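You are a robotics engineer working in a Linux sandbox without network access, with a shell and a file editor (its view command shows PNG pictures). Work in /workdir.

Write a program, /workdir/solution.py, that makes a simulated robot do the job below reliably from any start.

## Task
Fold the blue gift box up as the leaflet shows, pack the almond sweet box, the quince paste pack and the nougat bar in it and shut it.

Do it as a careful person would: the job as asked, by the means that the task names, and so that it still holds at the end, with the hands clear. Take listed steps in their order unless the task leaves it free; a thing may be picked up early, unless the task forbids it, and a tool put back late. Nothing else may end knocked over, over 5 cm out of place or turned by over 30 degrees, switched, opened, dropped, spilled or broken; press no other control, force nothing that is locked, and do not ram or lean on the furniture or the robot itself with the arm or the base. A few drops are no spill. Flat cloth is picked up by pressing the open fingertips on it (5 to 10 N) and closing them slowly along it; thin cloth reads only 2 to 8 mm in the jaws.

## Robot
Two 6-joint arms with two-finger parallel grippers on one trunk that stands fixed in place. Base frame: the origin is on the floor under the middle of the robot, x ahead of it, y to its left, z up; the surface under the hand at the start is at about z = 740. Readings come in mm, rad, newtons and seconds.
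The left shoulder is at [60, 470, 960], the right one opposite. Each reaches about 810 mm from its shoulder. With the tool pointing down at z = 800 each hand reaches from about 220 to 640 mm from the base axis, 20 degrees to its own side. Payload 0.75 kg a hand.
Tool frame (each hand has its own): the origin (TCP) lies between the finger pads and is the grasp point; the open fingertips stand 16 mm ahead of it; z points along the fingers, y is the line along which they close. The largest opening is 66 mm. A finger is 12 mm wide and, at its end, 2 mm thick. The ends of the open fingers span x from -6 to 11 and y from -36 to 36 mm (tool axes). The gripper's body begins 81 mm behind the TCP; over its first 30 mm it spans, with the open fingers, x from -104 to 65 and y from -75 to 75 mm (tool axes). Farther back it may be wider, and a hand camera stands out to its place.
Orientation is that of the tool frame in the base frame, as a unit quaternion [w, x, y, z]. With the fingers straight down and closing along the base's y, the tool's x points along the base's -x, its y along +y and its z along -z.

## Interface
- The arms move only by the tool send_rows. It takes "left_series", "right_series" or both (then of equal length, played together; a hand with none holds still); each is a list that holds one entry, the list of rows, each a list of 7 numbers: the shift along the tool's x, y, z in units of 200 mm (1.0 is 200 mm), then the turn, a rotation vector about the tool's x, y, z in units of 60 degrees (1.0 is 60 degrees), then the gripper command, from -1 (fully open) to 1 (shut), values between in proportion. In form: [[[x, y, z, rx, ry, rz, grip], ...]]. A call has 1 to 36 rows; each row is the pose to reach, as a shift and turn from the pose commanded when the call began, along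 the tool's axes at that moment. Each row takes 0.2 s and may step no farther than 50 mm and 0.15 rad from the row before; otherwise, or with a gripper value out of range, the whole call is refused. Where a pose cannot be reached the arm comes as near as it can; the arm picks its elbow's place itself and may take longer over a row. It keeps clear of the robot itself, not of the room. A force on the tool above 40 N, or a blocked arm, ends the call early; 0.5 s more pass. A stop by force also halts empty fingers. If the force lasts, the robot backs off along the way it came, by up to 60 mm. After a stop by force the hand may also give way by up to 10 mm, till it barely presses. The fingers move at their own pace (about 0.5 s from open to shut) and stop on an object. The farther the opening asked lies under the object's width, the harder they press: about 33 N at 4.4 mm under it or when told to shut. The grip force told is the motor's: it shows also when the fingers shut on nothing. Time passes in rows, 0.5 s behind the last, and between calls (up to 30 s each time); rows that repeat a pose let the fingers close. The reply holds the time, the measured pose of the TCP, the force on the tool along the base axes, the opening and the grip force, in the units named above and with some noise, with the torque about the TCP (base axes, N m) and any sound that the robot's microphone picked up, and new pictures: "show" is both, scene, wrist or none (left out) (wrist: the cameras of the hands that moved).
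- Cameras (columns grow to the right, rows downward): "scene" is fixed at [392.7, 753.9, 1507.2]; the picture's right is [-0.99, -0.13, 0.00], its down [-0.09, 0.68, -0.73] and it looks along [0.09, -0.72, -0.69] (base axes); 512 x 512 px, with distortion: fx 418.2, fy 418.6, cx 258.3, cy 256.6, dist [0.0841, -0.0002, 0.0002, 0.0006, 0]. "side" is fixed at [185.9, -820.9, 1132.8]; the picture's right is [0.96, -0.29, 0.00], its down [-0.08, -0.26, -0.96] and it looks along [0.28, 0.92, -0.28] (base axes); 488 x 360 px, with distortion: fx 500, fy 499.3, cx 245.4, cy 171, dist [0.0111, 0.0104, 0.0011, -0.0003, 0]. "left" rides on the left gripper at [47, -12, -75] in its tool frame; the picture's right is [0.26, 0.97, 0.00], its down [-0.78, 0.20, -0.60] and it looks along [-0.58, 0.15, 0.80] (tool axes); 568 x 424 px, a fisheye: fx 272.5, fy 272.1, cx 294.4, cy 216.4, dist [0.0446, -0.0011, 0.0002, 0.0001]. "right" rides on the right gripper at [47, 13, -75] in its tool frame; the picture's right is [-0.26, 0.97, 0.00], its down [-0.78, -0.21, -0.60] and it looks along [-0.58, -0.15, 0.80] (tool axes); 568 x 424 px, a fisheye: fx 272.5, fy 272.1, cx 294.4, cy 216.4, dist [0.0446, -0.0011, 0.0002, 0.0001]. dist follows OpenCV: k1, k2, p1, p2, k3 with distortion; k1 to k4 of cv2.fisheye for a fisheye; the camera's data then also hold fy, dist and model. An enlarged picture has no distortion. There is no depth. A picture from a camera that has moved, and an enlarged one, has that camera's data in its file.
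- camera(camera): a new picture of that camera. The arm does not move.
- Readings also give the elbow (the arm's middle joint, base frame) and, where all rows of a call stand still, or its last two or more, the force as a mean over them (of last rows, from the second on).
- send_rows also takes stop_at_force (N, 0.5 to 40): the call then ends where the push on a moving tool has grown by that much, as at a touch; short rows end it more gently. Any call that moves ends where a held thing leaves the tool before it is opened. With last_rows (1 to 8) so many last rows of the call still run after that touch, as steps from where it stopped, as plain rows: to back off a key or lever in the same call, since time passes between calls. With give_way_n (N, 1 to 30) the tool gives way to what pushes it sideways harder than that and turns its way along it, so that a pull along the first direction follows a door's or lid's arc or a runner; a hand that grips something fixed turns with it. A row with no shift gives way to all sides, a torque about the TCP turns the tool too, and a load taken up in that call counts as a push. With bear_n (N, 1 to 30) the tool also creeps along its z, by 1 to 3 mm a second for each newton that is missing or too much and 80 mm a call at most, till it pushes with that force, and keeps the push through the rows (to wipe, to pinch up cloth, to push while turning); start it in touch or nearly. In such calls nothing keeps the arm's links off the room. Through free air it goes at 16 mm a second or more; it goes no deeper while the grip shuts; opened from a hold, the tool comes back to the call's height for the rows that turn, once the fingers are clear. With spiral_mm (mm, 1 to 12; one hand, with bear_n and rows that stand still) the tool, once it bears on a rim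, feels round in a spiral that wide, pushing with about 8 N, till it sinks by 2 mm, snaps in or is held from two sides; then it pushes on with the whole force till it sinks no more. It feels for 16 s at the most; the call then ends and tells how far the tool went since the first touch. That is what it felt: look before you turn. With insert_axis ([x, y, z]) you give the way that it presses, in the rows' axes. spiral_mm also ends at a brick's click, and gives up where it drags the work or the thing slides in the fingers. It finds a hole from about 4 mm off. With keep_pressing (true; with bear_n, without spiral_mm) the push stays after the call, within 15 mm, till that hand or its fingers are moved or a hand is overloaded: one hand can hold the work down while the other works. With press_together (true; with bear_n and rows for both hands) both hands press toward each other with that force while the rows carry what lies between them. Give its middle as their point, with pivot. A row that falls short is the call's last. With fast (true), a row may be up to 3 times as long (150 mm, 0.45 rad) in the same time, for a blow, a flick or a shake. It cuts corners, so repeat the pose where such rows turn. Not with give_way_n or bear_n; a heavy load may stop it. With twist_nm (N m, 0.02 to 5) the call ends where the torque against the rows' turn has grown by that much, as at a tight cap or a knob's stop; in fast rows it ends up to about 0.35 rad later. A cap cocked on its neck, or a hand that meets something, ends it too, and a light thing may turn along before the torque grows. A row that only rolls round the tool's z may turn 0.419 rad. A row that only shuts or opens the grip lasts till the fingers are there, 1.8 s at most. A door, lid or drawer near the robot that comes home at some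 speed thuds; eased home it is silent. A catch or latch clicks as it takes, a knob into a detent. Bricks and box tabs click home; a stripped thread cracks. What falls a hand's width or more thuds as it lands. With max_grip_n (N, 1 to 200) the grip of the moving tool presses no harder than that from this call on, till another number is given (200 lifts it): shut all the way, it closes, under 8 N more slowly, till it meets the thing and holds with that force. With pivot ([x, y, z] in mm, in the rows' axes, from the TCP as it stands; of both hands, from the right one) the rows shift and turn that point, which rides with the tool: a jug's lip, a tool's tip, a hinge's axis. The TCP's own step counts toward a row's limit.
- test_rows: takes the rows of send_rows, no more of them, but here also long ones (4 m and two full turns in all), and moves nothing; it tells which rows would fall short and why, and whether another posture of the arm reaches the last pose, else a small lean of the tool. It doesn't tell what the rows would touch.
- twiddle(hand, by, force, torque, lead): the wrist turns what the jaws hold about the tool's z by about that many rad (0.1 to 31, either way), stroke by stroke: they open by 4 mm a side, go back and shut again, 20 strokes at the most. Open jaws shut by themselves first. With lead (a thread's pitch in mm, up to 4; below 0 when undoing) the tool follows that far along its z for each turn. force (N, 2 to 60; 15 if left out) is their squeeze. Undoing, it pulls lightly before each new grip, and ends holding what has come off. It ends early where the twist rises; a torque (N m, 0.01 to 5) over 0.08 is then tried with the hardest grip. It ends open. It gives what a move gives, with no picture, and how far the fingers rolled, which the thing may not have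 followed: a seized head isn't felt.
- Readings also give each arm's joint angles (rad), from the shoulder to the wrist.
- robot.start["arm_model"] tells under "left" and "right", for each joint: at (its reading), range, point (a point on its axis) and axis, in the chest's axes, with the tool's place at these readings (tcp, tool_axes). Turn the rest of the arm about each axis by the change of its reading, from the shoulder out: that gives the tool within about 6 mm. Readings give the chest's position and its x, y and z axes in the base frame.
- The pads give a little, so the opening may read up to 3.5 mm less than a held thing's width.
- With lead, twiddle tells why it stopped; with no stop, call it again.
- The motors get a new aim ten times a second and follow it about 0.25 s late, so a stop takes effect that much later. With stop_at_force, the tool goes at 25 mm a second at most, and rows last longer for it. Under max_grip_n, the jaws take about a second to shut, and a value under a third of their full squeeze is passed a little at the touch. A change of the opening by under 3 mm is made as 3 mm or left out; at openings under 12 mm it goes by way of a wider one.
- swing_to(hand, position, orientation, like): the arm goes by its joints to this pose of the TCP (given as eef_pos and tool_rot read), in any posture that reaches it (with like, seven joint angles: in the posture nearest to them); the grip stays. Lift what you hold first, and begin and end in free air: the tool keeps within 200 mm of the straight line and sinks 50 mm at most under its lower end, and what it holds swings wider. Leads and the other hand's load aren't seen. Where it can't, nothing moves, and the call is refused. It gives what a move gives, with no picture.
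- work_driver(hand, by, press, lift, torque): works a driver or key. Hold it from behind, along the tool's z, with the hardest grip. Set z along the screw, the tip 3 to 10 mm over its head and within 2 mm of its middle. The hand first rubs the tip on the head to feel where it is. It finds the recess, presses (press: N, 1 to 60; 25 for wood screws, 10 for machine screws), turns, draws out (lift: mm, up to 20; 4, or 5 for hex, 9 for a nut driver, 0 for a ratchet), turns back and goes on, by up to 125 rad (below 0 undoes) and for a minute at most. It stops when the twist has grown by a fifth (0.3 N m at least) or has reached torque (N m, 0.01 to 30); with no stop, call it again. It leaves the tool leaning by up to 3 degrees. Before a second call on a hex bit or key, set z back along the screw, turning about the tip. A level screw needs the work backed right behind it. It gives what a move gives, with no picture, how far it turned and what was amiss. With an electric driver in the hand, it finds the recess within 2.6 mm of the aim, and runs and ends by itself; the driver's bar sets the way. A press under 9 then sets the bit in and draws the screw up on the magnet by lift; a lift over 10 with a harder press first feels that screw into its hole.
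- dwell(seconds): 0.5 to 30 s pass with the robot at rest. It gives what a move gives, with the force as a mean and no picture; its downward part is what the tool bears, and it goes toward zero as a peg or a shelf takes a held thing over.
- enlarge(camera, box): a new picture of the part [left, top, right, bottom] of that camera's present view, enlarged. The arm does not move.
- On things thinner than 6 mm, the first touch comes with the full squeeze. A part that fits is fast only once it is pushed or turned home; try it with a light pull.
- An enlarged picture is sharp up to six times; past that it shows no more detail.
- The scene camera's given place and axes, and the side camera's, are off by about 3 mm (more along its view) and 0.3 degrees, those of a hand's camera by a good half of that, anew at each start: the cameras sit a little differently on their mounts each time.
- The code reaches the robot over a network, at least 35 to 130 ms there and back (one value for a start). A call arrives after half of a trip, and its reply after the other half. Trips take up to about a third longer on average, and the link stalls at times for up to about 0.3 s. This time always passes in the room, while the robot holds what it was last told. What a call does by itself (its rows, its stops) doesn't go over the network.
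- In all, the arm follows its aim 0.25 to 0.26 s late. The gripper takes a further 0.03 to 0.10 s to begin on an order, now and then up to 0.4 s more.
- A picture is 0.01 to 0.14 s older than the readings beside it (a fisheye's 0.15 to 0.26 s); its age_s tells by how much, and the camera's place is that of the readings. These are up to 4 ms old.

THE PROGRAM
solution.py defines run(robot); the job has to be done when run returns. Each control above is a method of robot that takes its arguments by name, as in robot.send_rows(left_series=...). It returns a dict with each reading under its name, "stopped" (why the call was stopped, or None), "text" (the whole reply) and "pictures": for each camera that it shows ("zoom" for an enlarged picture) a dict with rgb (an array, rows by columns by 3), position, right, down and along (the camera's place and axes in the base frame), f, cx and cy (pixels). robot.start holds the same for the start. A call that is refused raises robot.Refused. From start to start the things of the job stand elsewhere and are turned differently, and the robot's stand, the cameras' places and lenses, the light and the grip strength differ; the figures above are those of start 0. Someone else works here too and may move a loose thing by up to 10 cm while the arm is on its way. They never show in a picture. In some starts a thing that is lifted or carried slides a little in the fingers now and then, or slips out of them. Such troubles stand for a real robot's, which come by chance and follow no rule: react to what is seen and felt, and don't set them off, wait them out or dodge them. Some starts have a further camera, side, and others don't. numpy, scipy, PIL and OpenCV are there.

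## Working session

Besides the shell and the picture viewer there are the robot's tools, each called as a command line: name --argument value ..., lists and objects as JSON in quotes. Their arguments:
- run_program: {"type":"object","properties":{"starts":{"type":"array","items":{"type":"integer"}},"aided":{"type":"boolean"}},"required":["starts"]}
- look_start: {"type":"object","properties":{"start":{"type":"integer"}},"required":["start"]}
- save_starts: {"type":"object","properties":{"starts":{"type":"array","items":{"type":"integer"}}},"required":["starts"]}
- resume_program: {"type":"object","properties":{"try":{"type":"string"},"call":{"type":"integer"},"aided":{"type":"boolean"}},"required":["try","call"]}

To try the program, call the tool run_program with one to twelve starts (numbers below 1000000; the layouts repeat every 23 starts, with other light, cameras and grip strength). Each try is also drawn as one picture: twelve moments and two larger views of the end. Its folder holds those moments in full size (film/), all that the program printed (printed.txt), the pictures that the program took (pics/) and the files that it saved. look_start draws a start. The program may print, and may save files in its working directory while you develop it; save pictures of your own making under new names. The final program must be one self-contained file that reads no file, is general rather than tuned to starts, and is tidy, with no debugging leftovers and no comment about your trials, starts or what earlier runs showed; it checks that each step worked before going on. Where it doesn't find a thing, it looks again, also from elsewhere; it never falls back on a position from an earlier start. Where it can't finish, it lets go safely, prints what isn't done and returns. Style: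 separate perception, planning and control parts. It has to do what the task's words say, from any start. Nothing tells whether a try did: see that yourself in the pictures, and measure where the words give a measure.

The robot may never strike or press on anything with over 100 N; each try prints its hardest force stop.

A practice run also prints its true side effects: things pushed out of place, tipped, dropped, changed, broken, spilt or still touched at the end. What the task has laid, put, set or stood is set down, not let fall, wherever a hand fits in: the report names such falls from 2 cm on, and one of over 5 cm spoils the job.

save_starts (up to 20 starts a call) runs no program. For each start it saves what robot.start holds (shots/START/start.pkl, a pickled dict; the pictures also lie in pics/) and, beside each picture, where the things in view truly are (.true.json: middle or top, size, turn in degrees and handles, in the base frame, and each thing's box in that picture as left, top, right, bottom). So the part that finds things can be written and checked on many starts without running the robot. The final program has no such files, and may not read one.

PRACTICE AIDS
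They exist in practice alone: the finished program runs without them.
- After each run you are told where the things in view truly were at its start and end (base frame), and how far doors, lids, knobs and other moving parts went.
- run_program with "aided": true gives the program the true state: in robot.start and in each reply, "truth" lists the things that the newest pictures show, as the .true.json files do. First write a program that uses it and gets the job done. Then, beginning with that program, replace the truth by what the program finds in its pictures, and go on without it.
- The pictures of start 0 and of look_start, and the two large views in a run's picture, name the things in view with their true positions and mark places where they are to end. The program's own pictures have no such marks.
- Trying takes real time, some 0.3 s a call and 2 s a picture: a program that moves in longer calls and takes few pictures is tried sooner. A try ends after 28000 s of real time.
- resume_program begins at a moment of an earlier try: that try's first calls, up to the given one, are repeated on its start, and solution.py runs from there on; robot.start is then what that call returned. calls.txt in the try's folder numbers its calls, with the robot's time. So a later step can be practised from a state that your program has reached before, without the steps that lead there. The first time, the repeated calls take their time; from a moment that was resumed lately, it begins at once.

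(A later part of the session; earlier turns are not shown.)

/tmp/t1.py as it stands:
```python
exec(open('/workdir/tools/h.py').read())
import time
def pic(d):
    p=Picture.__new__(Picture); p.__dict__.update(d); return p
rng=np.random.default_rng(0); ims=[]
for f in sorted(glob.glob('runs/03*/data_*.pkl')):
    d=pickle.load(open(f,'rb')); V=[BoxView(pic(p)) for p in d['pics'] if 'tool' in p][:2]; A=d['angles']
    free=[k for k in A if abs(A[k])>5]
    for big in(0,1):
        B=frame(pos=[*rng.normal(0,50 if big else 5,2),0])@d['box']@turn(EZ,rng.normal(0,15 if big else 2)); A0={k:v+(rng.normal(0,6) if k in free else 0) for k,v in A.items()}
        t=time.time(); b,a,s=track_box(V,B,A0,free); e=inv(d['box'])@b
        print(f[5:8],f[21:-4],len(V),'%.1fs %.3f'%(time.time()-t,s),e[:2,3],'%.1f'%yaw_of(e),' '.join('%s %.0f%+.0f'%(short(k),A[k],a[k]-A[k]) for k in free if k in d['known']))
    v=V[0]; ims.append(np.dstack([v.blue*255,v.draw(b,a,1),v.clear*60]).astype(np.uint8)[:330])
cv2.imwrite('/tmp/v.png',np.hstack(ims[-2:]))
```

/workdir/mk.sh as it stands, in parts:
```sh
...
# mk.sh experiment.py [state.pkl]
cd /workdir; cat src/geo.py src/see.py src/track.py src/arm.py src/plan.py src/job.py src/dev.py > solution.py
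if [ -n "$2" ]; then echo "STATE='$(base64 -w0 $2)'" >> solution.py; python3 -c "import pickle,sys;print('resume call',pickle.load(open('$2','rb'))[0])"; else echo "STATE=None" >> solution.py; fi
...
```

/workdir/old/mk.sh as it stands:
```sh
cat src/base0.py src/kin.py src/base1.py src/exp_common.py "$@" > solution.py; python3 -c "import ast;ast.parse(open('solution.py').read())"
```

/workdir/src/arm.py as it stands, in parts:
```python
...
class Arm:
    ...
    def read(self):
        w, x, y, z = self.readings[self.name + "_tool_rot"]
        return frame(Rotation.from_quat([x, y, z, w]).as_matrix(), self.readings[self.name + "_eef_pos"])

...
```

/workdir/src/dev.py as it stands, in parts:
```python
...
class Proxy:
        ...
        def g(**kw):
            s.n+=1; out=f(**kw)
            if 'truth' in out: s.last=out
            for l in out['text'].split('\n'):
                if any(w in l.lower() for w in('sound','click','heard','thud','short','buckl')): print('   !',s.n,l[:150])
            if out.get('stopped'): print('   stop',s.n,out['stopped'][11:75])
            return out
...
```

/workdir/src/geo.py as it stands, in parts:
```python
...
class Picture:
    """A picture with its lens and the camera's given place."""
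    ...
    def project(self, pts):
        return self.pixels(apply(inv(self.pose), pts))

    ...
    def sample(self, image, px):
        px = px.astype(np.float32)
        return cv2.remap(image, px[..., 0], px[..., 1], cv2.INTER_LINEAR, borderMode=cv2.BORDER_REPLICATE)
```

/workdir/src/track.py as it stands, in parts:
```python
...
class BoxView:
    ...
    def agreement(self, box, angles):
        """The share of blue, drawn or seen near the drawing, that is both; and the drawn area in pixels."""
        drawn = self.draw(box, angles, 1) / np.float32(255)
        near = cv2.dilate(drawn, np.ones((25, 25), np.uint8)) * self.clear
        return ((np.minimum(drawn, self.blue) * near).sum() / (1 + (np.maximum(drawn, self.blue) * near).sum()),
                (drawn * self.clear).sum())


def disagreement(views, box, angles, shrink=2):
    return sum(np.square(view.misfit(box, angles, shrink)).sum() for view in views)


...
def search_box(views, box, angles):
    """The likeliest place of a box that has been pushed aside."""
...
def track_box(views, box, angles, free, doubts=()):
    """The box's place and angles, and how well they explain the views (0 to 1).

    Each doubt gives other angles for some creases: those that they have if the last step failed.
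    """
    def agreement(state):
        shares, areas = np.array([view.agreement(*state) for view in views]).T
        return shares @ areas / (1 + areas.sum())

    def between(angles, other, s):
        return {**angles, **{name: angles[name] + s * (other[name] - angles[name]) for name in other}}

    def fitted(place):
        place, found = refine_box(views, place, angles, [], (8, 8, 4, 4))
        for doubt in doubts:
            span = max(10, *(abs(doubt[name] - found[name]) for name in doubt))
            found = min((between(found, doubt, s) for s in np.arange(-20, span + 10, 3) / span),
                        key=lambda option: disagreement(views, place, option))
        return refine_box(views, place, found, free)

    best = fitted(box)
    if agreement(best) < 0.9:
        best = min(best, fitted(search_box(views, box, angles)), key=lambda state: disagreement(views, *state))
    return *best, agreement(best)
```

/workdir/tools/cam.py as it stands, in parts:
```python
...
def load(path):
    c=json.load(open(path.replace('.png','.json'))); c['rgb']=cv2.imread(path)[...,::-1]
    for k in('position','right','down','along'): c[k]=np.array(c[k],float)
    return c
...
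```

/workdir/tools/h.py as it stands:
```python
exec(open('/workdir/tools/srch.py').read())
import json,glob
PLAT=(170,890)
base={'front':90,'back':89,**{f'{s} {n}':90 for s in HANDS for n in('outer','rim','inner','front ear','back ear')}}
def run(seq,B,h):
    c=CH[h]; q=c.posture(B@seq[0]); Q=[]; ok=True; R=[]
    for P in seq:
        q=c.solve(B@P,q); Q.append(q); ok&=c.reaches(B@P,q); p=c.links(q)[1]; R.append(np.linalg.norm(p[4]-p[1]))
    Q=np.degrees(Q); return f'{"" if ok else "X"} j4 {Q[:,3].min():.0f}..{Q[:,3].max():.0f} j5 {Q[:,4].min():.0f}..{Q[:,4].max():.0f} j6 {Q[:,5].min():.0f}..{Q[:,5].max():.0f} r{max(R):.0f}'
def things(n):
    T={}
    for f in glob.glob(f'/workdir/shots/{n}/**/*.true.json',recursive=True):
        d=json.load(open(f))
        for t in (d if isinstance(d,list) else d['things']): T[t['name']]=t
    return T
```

View /tmp/v.png

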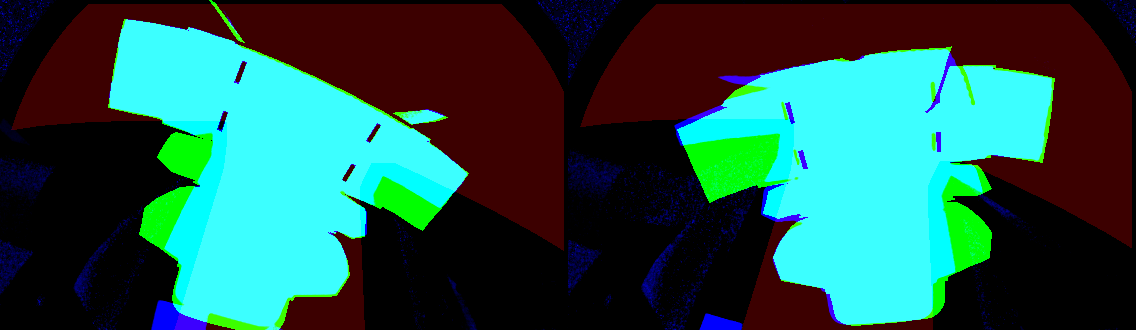

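```bash
cd /workdir; python3 - <<'E'
s=open('src/track.py').read()
s=s.replace("""    best = fitted(box)
    if agreement(best) < 0.9:
        best = min(best, fitted(search_box(views, box, angles)), key=lambda state: disagreement(views, *state))
""","""    options = [fitted(box)]
    if agreement(options[0]) < 0.96:
        options.append(fitted(search_box(views, box, angles)))
    options.append(fitted(min(options, key=lambda state: disagreement(views, *state))[0]))
    best = min(options, key=lambda state: disagreement(views, *state))
""")
open('src/track.py','w').write(s)
E
python3 /tmp/t1.py | tail -4 | cut -c1-120
cat > /tmp/c2.py <<'E'
exec(open('/workdir/tools/h.py').read())
ims=[]
for n in (0,2,3,5,7,9,12,14,15,16,20,22):
    s=pickle.load(open(f'shots/{n}/start.pkl','rb')); T=things(n); t=T['quince paste pack']
    p=Picture(s['pictures']['right']); g=np.mgrid[-140:140,-140:140].transpose(1,2,0).astype(float)
    px=p.project(np.dstack([t['centre'][0]+g[...,0],t['centre'][1]+g[...,1],np.full(g.shape[:2],770.)])); ims.append(p.sample(p.rgb,px))
cv2.imwrite('/tmp/v.png',np.vstack([np.hstack(ims[i:i+4]) for i in(0,4,8)])[...,::-1])
E
python3 /tmp/c2.py
```

```text
034 carried 2 3.5s 0.944 [-0.7  0.2] 0.1 LBE -12-1 lid -53+4 back 66+1 LI 22-2 LFE -37+4 front 84-1 RFE -37+6
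034 carried 2 3.6s 0.946 [-0.7  0.3] 0.4 LBE -12-6 lid -53+3 back 66-1 LI 22+2 LFE -37+5 front 84-1 RFE -37+4
034 ears 2 1.8s 0.977 [-1.2  1.6] 0.2 LBE -9-4 lid -54-2 tuck 15-1 back 63+2 LI 25+2 LFE 66+1 front 67+1
034 ears 2 3.6s 0.977 [-1.2  1.7] 0.2 LBE -9-4 lid -54-3 tuck 15+0 back 63+2 LI 25+2 LFE 66+1 front 67+1
```

View /tmp/v.png

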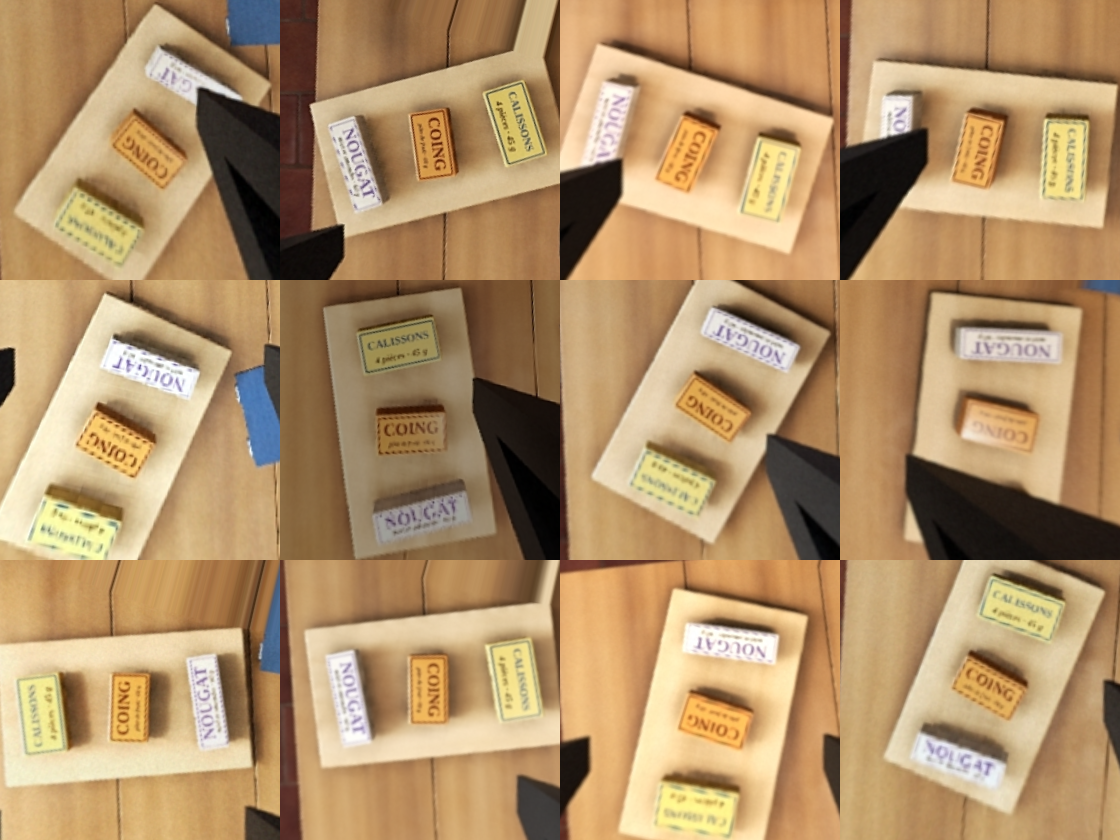

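```bash
cd /workdir && ls && wc -l src/*.py && cat mk.sh dry.sh
```

```text
__pycache__
dry.sh
mk.sh
old
pics
runs
shots
solution.py
src
start0
tools
view
x
  237 src/arm.py
   87 src/dev.py
  178 src/geo.py
  371 src/job.py
  246 src/plan.py
  189 src/see.py
  165 src/track.py
 1473 total
#!/bin/sh
# mk.sh experiment.py [state.pkl]
cd /workdir; cat src/geo.py src/see.py src/track.py src/arm.py src/plan.py src/job.py src/dev.py > solution.py
if [ -n "$2" ]; then echo "STATE='$(base64 -w0 $2)'" >> solution.py; python3 -c "import pickle,sys;print('resume call',pickle.load(open('$2','rb'))[0])"; else echo "STATE=None" >> solution.py; fi
cat $1 >> solution.py; python3 -m py_compile solution.py
python3 tools/dry.py "$@" 2>&1 | tr ';' '\n' | grep -v '^ *[a-z_]*:[0-9]*$' | grep -v '^ *$' | cut -c1-200
```

```bash
cd /workdir && cat src/geo.py src/see.py
```

```text
import re

import cv2
import numpy as np
from scipy.optimize import least_squares
from scipy.spatial.transform import Rotation

# ---------------------------------------------------------------- geometry
TABLE_Z = 740.0
HANDS = ("left", "right")
SIDE = {"left": 1, "right": -1}
EX, EY, EZ = np.eye(3)


def sd(a):
    return np.sin(np.radians(a))


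def cd(a):
    return np.cos(np.radians(a))


def unit(v):
    v = np.asarray(v, float)
    return v / np.linalg.norm(v)


def frame(rot=None, pos=None):
    m = np.eye(4)
    if rot is not None:
        m[:3, :3] = rot
    if pos is not None:
        m[:3, 3] = pos
    return m


def inv(m):
    return frame(m[:3, :3].T, -m[:3, :3].T @ m[:3, 3])


def rot_of(vec):
    return cv2.Rodrigues(np.array(vec, float))[0]


def vec_of(rot):
    return Rotation.from_matrix(rot).as_rotvec()


def turn(axis, degrees, point=(0, 0, 0)):
    """The turn about the line along axis through point."""
    r, p = rot_of(np.radians(degrees) * unit(axis)), np.asarray(point, float)
    return frame(r, p - r @ p)


def apply(m, pts):
    return np.asarray(pts, float) @ m[:3, :3].T + m[:3, 3]


def aim(z, y):
    """Tool axes with the fingers along z, closing as nearly along y as they can."""
    z, y = unit(z), np.asarray(y, float)
    y = unit(y - z * (y @ z))
    return np.column_stack([np.cross(y, z), y, z])


def blend(a, b, s):
    step = rot_of(s * vec_of(a[:3, :3].T @ b[:3, :3]))
    return frame(a[:3, :3] @ step, (1 - s) * a[:3, 3] + s * b[:3, 3])


def on_table(x, y, yaw):
    return frame(rot_of(np.radians(yaw) * EZ), (x, y, TABLE_Z))


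def yaw_of(m):
    return np.degrees(np.arctan2(m[1, 0], m[0, 0]))


def wrap(a):
    return (a + 180) % 360 - 180


# ---------------------------------------------------------------- the box
# Box frame: origin on the table under the middle of the floor panel, x towards
# the lid, y to the left. Outlines are those of the flat blank; each starts and
# ends on the panel's crease.
CARD = 3.0


def blank_panels():
    """name -> (parent, point on the crease, its direction, outline)."""
    def both(half):
        return half + [(x, -y) for x, y in half[::-1]]

    def corner(cx, cy, r, start, stop, n):
        return [(cx + r * cd(a), cy + r * sd(a)) for a in np.linspace(start, stop, n)]

    ear = [(60, 85), (60, 134), (63.6, 138), (101.3, 138), (115.5, 113.3), (117, 85)]
    wing = [(123, 77.5), (125, 87), (130, 97), (138, 106), (150, 118), (168.7, 131.3),
            (203.7, 131.3), (222.7, 77.5)]
    panels = {
        "floor": (None, (0, 0), EX, both([(-56.5, 88), (56.5, 88)])),
        "front": ("floor", (-56.5, 0), EY, both([(-56.5, 85.5), (-119.3, 85.5)]
                                                + corner(-119.3, 0, 10, 90, 18, 3))),
        "back": ("floor", (56.5, 0), -EY, both([(56.5, 85.5), (120, 85.5)])),
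        "lid": ("back", (120, 0), -EY, both([(120, 77.5), (230, 77.5)])),
        "tuck": ("lid", (230, 0), -EY, both([(230, 73)] + corner(262.4, 49, 24, 90, 0, 5))),
    }
    for hand, s in SIDE.items():
        def add(name, parent, y, outline):
            panels[f"{hand} {name}"] = (parent, (0, s * y), s * EX, [(u, s * v) for u, v in outline])
        add("front ear", "front", 85, [(-u, v) for u, v in ear])
        add("back ear", "back", 85, ear)
        add("outer", "floor", 88, [(-57.7, 88), (-57.7, 151.5), (57.7, 151.5), (57.7, 88)])
        add("rim", f"{hand} outer", 151.5, [(-53.6, 151.5), (-53.6, 158), (53.6, 158), (53.6, 151.5)])
        add("inner", f"{hand} rim", 158, [(-53.6, 158), (-50.7, 220), (50.7, 220), (53.6, 158)])
        add("wing", "lid", 77.5, wing)
    return {name: (parent, np.array([*point, CARD / 2]), axis, np.array(outline, float))
            for name, (parent, point, axis, outline) in panels.items()}


PANELS = blank_panels()


def fold(angles):
    """name -> the motion that takes that panel from the flat blank to its folded place."""
    out = {}
    for name, (parent, point, axis, _) in PANELS.items():
        a = angles.get(name, 0.0)
        out[name] = np.eye(4) if parent is None else out[parent] @ turn(axis, a, point) if a else out[parent]
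    return out


# ---------------------------------------------------------------- cameras
class Picture:
    """A picture with its lens and the camera's given place."""

    def __init__(self, data):
        self.rgb = np.asarray(data["rgb"])
        self.focal = np.array([data["f"], data.get("fy", data["f"])])
        self.centre = np.array([data["cx"], data["cy"]])
        self.dist = data.get("dist")
        self.fisheye = data.get("model") == "fisheye"
        u, _, v = np.linalg.svd(np.column_stack([data["right"], data["down"], data["along"]]))
        self.pose = frame(u @ v, data["position"])
        self.size = np.array(self.rgb.shape[1::-1])

    def pixels(self, pts):
        """Pixels of points given in the camera's own frame."""
        x, y, z = np.moveaxis(pts, -1, 0)
        k = self.dist
        if self.fisheye:
            r = np.hypot(x, y)
            t = np.arctan2(r, z)
            s = t * (1 + t ** 2 * (k[0] + t ** 2 * (k[1] + t ** 2 * (k[2] + t ** 2 * k[3])))) / np.maximum(r, 1e-9)
            u, v = x * s, y * s
        else:
            z = np.maximum(z, 1e-3)
            u, v = np.clip(x / z, -3, 3), np.clip(y / z, -3, 3)
            if k is not None:
                r2 = u * u + v * v
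                g = 1 + r2 * (k[0] + r2 * (k[1] + r2 * k[4]))
                u, v = (u * g + 2 * k[2] * u * v + k[3] * (r2 + 2 * u * u),
                        v * g + k[2] * (r2 + 2 * v * v) + 2 * k[3] * u * v)
        return np.stack([u, v], -1) * self.focal + self.centre

    def project(self, pts):
        return self.pixels(apply(inv(self.pose), pts))

    def holds(self, px, margin=3):
        ok = ((px > margin) & (px < self.size - 1 - margin)).all(-1)
        if self.fisheye:
            ok &= np.linalg.norm(px - self.centre, axis=-1) < 1.1 * self.focal[0] - margin
        return ok

    def sample(self, image, px):
        px = px.astype(np.float32)
        return cv2.remap(image, px[..., 0], px[..., 1], cv2.INTER_LINEAR, borderMode=cv2.BORDER_REPLICATE)


# ---------------------------------------------------------------- perception: the flat blank
def blueness(rgb):
    return rgb[..., 2].astype(np.float32) - rgb[..., 0]


def finger_corners(gap, side):
    """Corners of one finger in the tool frame."""
    return np.array([(sx * x + (2.6 if z > 0 else 0), side * (gap / 2 + y), z) for sx in (1, -1)
                     for x, thick, z in ((6, 2, 16), (23, 24, -35), (27, 25, -48), (27, 25, -72))
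                     for y in (0, thick)], float)


def fill_hull(mask, picture, corners, value=1):
    """Paints the outline of a convex body."""
    steps = np.linspace(0, 1, 6)[:, None, None, None]
    pts = (corners[:, None] * steps + corners[None] * (1 - steps)).reshape(-1, 3)
    px = np.clip(picture.project(pts), -2000, 2000)
    cv2.fillConvexPoly(mask, cv2.convexHull(px.round().astype(np.int32)), value)


def finger_mask(picture):
    """1 where the camera's own fingers may be."""
    mask = np.zeros(picture.rgb.shape[:2], np.uint8)
    for side in (1, -1):
        fill_hull(mask, picture, apply(picture.tool, finger_corners(picture.gap, side)))
    return cv2.dilate(mask, np.ones((21, 21), np.uint8)).astype(np.float32)


def draw_blank(pose, scale, size):
    """The blank from above, in a square picture that has x along its columns."""
    image = np.zeros((size, size), np.uint8)
    for _, _, _, outline in PANELS.values():
        pts = (outline @ pose[:2, :2].T + pose[:2, 3]) / scale + size // 2
        cv2.fillPoly(image, [(16 * pts).round().astype(np.int32)], 1, shift=4)
    return image


def edge_points(outline, step):
    """Points along a polygon, with its outward normals there."""
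    after = np.roll(outline, -1, axis=0)
    sign = np.sign(np.sum(outline[:, 0] * after[:, 1] - outline[:, 1] * after[:, 0]))
    for a, b in zip(outline, after):
        length = np.linalg.norm(b - a)
        n = max(1, int(length / step))
        for s in (np.arange(n) + 0.5) / n if length > 5 else ():
            yield a + s * (b - a), sign * np.array([b[1] - a[1], a[0] - b[0]]) / length


def blank_edges():
    """Points on the cut edges of the flat blank's upper face, and the normals there."""
    image = draw_blank(np.eye(4), 0.5, 1200)
    points, normals = [], []
    for _, _, _, outline in PANELS.values():
        for p, n in edge_points(outline, 4):
            x, y = (2 * (p + np.outer((1, 2, 3.5), n)) + 600).round().astype(int).T
            on_tab = abs(p[1]) > 219 and 16 < abs(p[0]) < 43
            if not on_tab and not image[y, x].any():
                points.append([*p, CARD])
                normals.append([*n, 0])
    for su in (1, -1):
        for sv in (1, -1):
            for u in np.linspace(20, 39.4, 6):
                points += [[su * u, sv * 79.7, CARD], [su * u, sv * 84.3, CARD]]
                normals += [[0, sv, 0], [0, -sv, 0]]
    return np.array(points), np.array(normals, float)


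BLANK_POINTS, BLANK_NORMALS = blank_edges()


def spot_blank(picture):
    """Roughly where the flat blank lies, and how much of it shows there (0 to 1)."""
    scale, half, corner = 5.0, 62, np.array([-150.0, -550.0])
    x, y = np.meshgrid(corner[0] + scale * np.arange(230), corner[1] + scale * np.arange(290))
    px = picture.project(np.stack([x, y, np.full_like(x, TABLE_Z)], -1))
    seen = picture.holds(px) & (picture.sample(finger_mask(picture), px) < 0.5)
    blue = picture.sample(blueness(picture.rgb), px)
    evidence = (np.clip((blue - 10) / 25, -1, 1) * seen).astype(np.float32)
    best = (-1, None)
    for yaw in range(-180, 180, 3):
        shape = draw_blank(on_table(0, 0, yaw), scale, 2 * half + 1)
        template = 2.0 * shape - cv2.dilate(shape, np.ones((9, 9), np.uint8))
        _, score, _, at = cv2.minMaxLoc(cv2.matchTemplate(evidence, template.astype(np.float32), cv2.TM_CCORR))
        if score / np.abs(template).sum() > best[0]:
            best = (score / np.abs(template).sum(), on_table(*(corner + scale * (np.array(at) + half)), yaw))
    return best[1], best[0]


def twist(x):
    """A small motion: three shifts (mm) and three turns (hundredths of a radian)."""
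    return frame(rot_of(x[3:] / 100), x[:3])


def blue_borders(picture, blue, hidden, px, normals, reach):
    """How far along each normal the nearest end of blue lies, and whether there is one."""
    t = np.arange(-reach - 3, reach + 3.01, 0.5)
    lines = px[:, None] + t[:, None] * normals[:, None]
    value = np.clip(picture.sample(blue, lines), 0, None)
    hid = picture.sample(hidden, lines) > 0.01
    over = value[:, 6:] - value[:, :-6] / 2
    ends = (value[:, :-12] > 25) & (over[:, :-6] >= 0) & (over[:, 1:-5] < 0) & ~hid[:, 12:] & ~hid[:, :-12]
    i, k = np.arange(len(px)), np.argmin(np.where(ends, np.abs(t[6:-6]), np.inf), axis=1)
    part = over[i, k] / np.maximum(over[i, k] - over[i, k + 1], 1e-6)
    return t[6:-6][k] + 0.5 * np.clip(part, 0, 1), ends[i, k] & picture.holds(px, 6)


def fit_blank(picture, guess):
    """The blank's pose as the camera sees it, that pose's weight, and the share of edges that fit."""
    blue, hidden, seen = blueness(picture.rgb), finger_mask(picture), inv(picture.pose) @ guess
    for reach in (30, 24, 18, 12, 8, 5, 3, 3, 2):
        px = picture.pixels(apply(seen, BLANK_POINTS))
        along = picture.pixels(apply(seen, BLANK_POINTS + 0.5 * np.cross(EZ, BLANK_NORMALS))) - px
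        normals = along[:, ::-1] * [-1, 1] / np.linalg.norm(along, axis=1)[:, None]
        away, found = blue_borders(picture, blue, hidden, px, normals, reach)
        if found.sum() < 40:
            return seen, np.zeros((6, 6)), 0.0
        points, target, n = BLANK_POINTS[found], (px + away[:, None] * normals)[found], normals[found]

        def misfit(x):
            return ((picture.pixels(apply(twist(x) @ seen, points)) - target) * n).sum(1)

        for _ in range(4):
            r = misfit(np.zeros(6))
            jac = np.stack([(misfit(0.01 * e) - r) / 0.01 for e in np.eye(6)], 1)
            w = (1 + (r / max(0.5, reach / 4)) ** 2) ** -2
            weight = jac.T @ (jac * w[:, None])
            seen = twist(-np.linalg.solve(weight + 0.05 * reach * np.eye(6), jac.T @ (w * r))) @ seen
    showing = picture.holds(px, 6) & (picture.sample(hidden, px[None])[0] < 0.01)
    return seen, weight, (np.abs(r) < 1).sum() / max(showing.sum(), 120)


def finger_tips(hand):
    """The corners of the open fingers that stand out in that hand's picture (tool frame)."""
    return np.array([[8.1, 33 * SIDE[hand], 15.3], [8.9, -33 * SIDE[hand], 13.7]])


def find_tips(pictures):
    """The pixels of finger_tips in pictures taken by one open hand."""
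    image = np.median([p.rgb.max(-1) for p in pictures], axis=0).astype(np.uint8)
    first, r, out = pictures[0], 24, []
    for tip in finger_tips(first.hand):
        x, y = first.project(apply(first.tool, tip)).round().astype(int)
        patch = cv2.resize(image[y - r:y + r + 1, x - r:x + r + 1], None, fx=4, fy=4, interpolation=cv2.INTER_CUBIC)
        dark = cv2.threshold(patch, 0, 1, cv2.THRESH_BINARY_INV + cv2.THRESH_OTSU)[1]
        _, labels, stats, _ = cv2.connectedComponentsWithStats(
            cv2.morphologyEx(dark, cv2.MORPH_OPEN, np.ones((5, 5), np.uint8)))
        rows, cols = np.nonzero(labels == 1 + np.argmax(stats[1:, 4]))
        ahead = -0.6 * np.sign(tip[1]) * cols - rows
        end = ahead > ahead.max() - 3
        out.append(np.array([cols[end].mean(), rows[end].mean()]) / 4 - 0.375 + [x - r, y - r])
    return np.array(out)


def calibrate(arms, views):
    """Fits the arms' joint offsets and camera mounts to views of the blank.

    A view is (picture, the blank as seen, weight, the number of the blank's place).
    Returns the blank's last place and the worst disagreement among the views (mm).
    """
    spread = np.r_[np.radians([1, 0.5, 0.5, 2.5, 2.5, 3]), 1.2, 1.2, 1.2, 0.3, 0.3, 0.3]
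    places = {view[3]: view[0].pose @ view[1] for view in views}
    order = sorted(places)
    roots = [np.linalg.cholesky(np.linalg.inv(4 * np.linalg.inv(view[2]) + 0.02 * np.eye(6))).T for view in views]
    taken = {hand: [view[0] for view in views if view[0].hand == hand] for hand in HANDS}
    tips = {hand: find_tips(pictures) for hand, pictures in taken.items() if pictures}

    def errors(x):
        own = dict(zip(HANDS, x[:24].reshape(2, 12) * spread))
        for picture, seen, _, place in views:
            p = own[picture.hand]
            camera = arms[picture.hand].camera_pose(picture.q, picture.given, p[:6], twist(p[6:]))
            e = inv(camera) @ on_table(*x[24:].reshape(-1, 3)[order.index(place)]) @ inv(seen)
            yield np.r_[e[:3, 3], 100 * vec_of(e[:3, :3])]

    def misfit(x):
        out = [x[:24]] + [root @ e for root, e in zip(roots, errors(x))]
        for hand, p in zip(HANDS, x[:24].reshape(2, 12) * spread):
            if hand in tips:
                px = taken[hand][0].pixels(apply(inv(arms[hand].camera @ twist(p[6:])), finger_tips(hand)))
                out.append((px - tips[hand]).ravel() / 0.6)
        return np.concatenate(out)

    start = np.concatenate([np.zeros(24)] + [[*places[k][:2, 3], yaw_of(places[k])] for k in order])
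    x = least_squares(misfit, start, loss="cauchy", f_scale=3.0, max_nfev=20).x
    for hand, p in zip(HANDS, x[:24].reshape(2, 12) * spread):
        arms[hand].recalibrate(p[:6], twist(p[6:]))
    return on_table(*x[-3:]), [np.linalg.norm(root @ e) for root, e in zip(roots, errors(x))]
```

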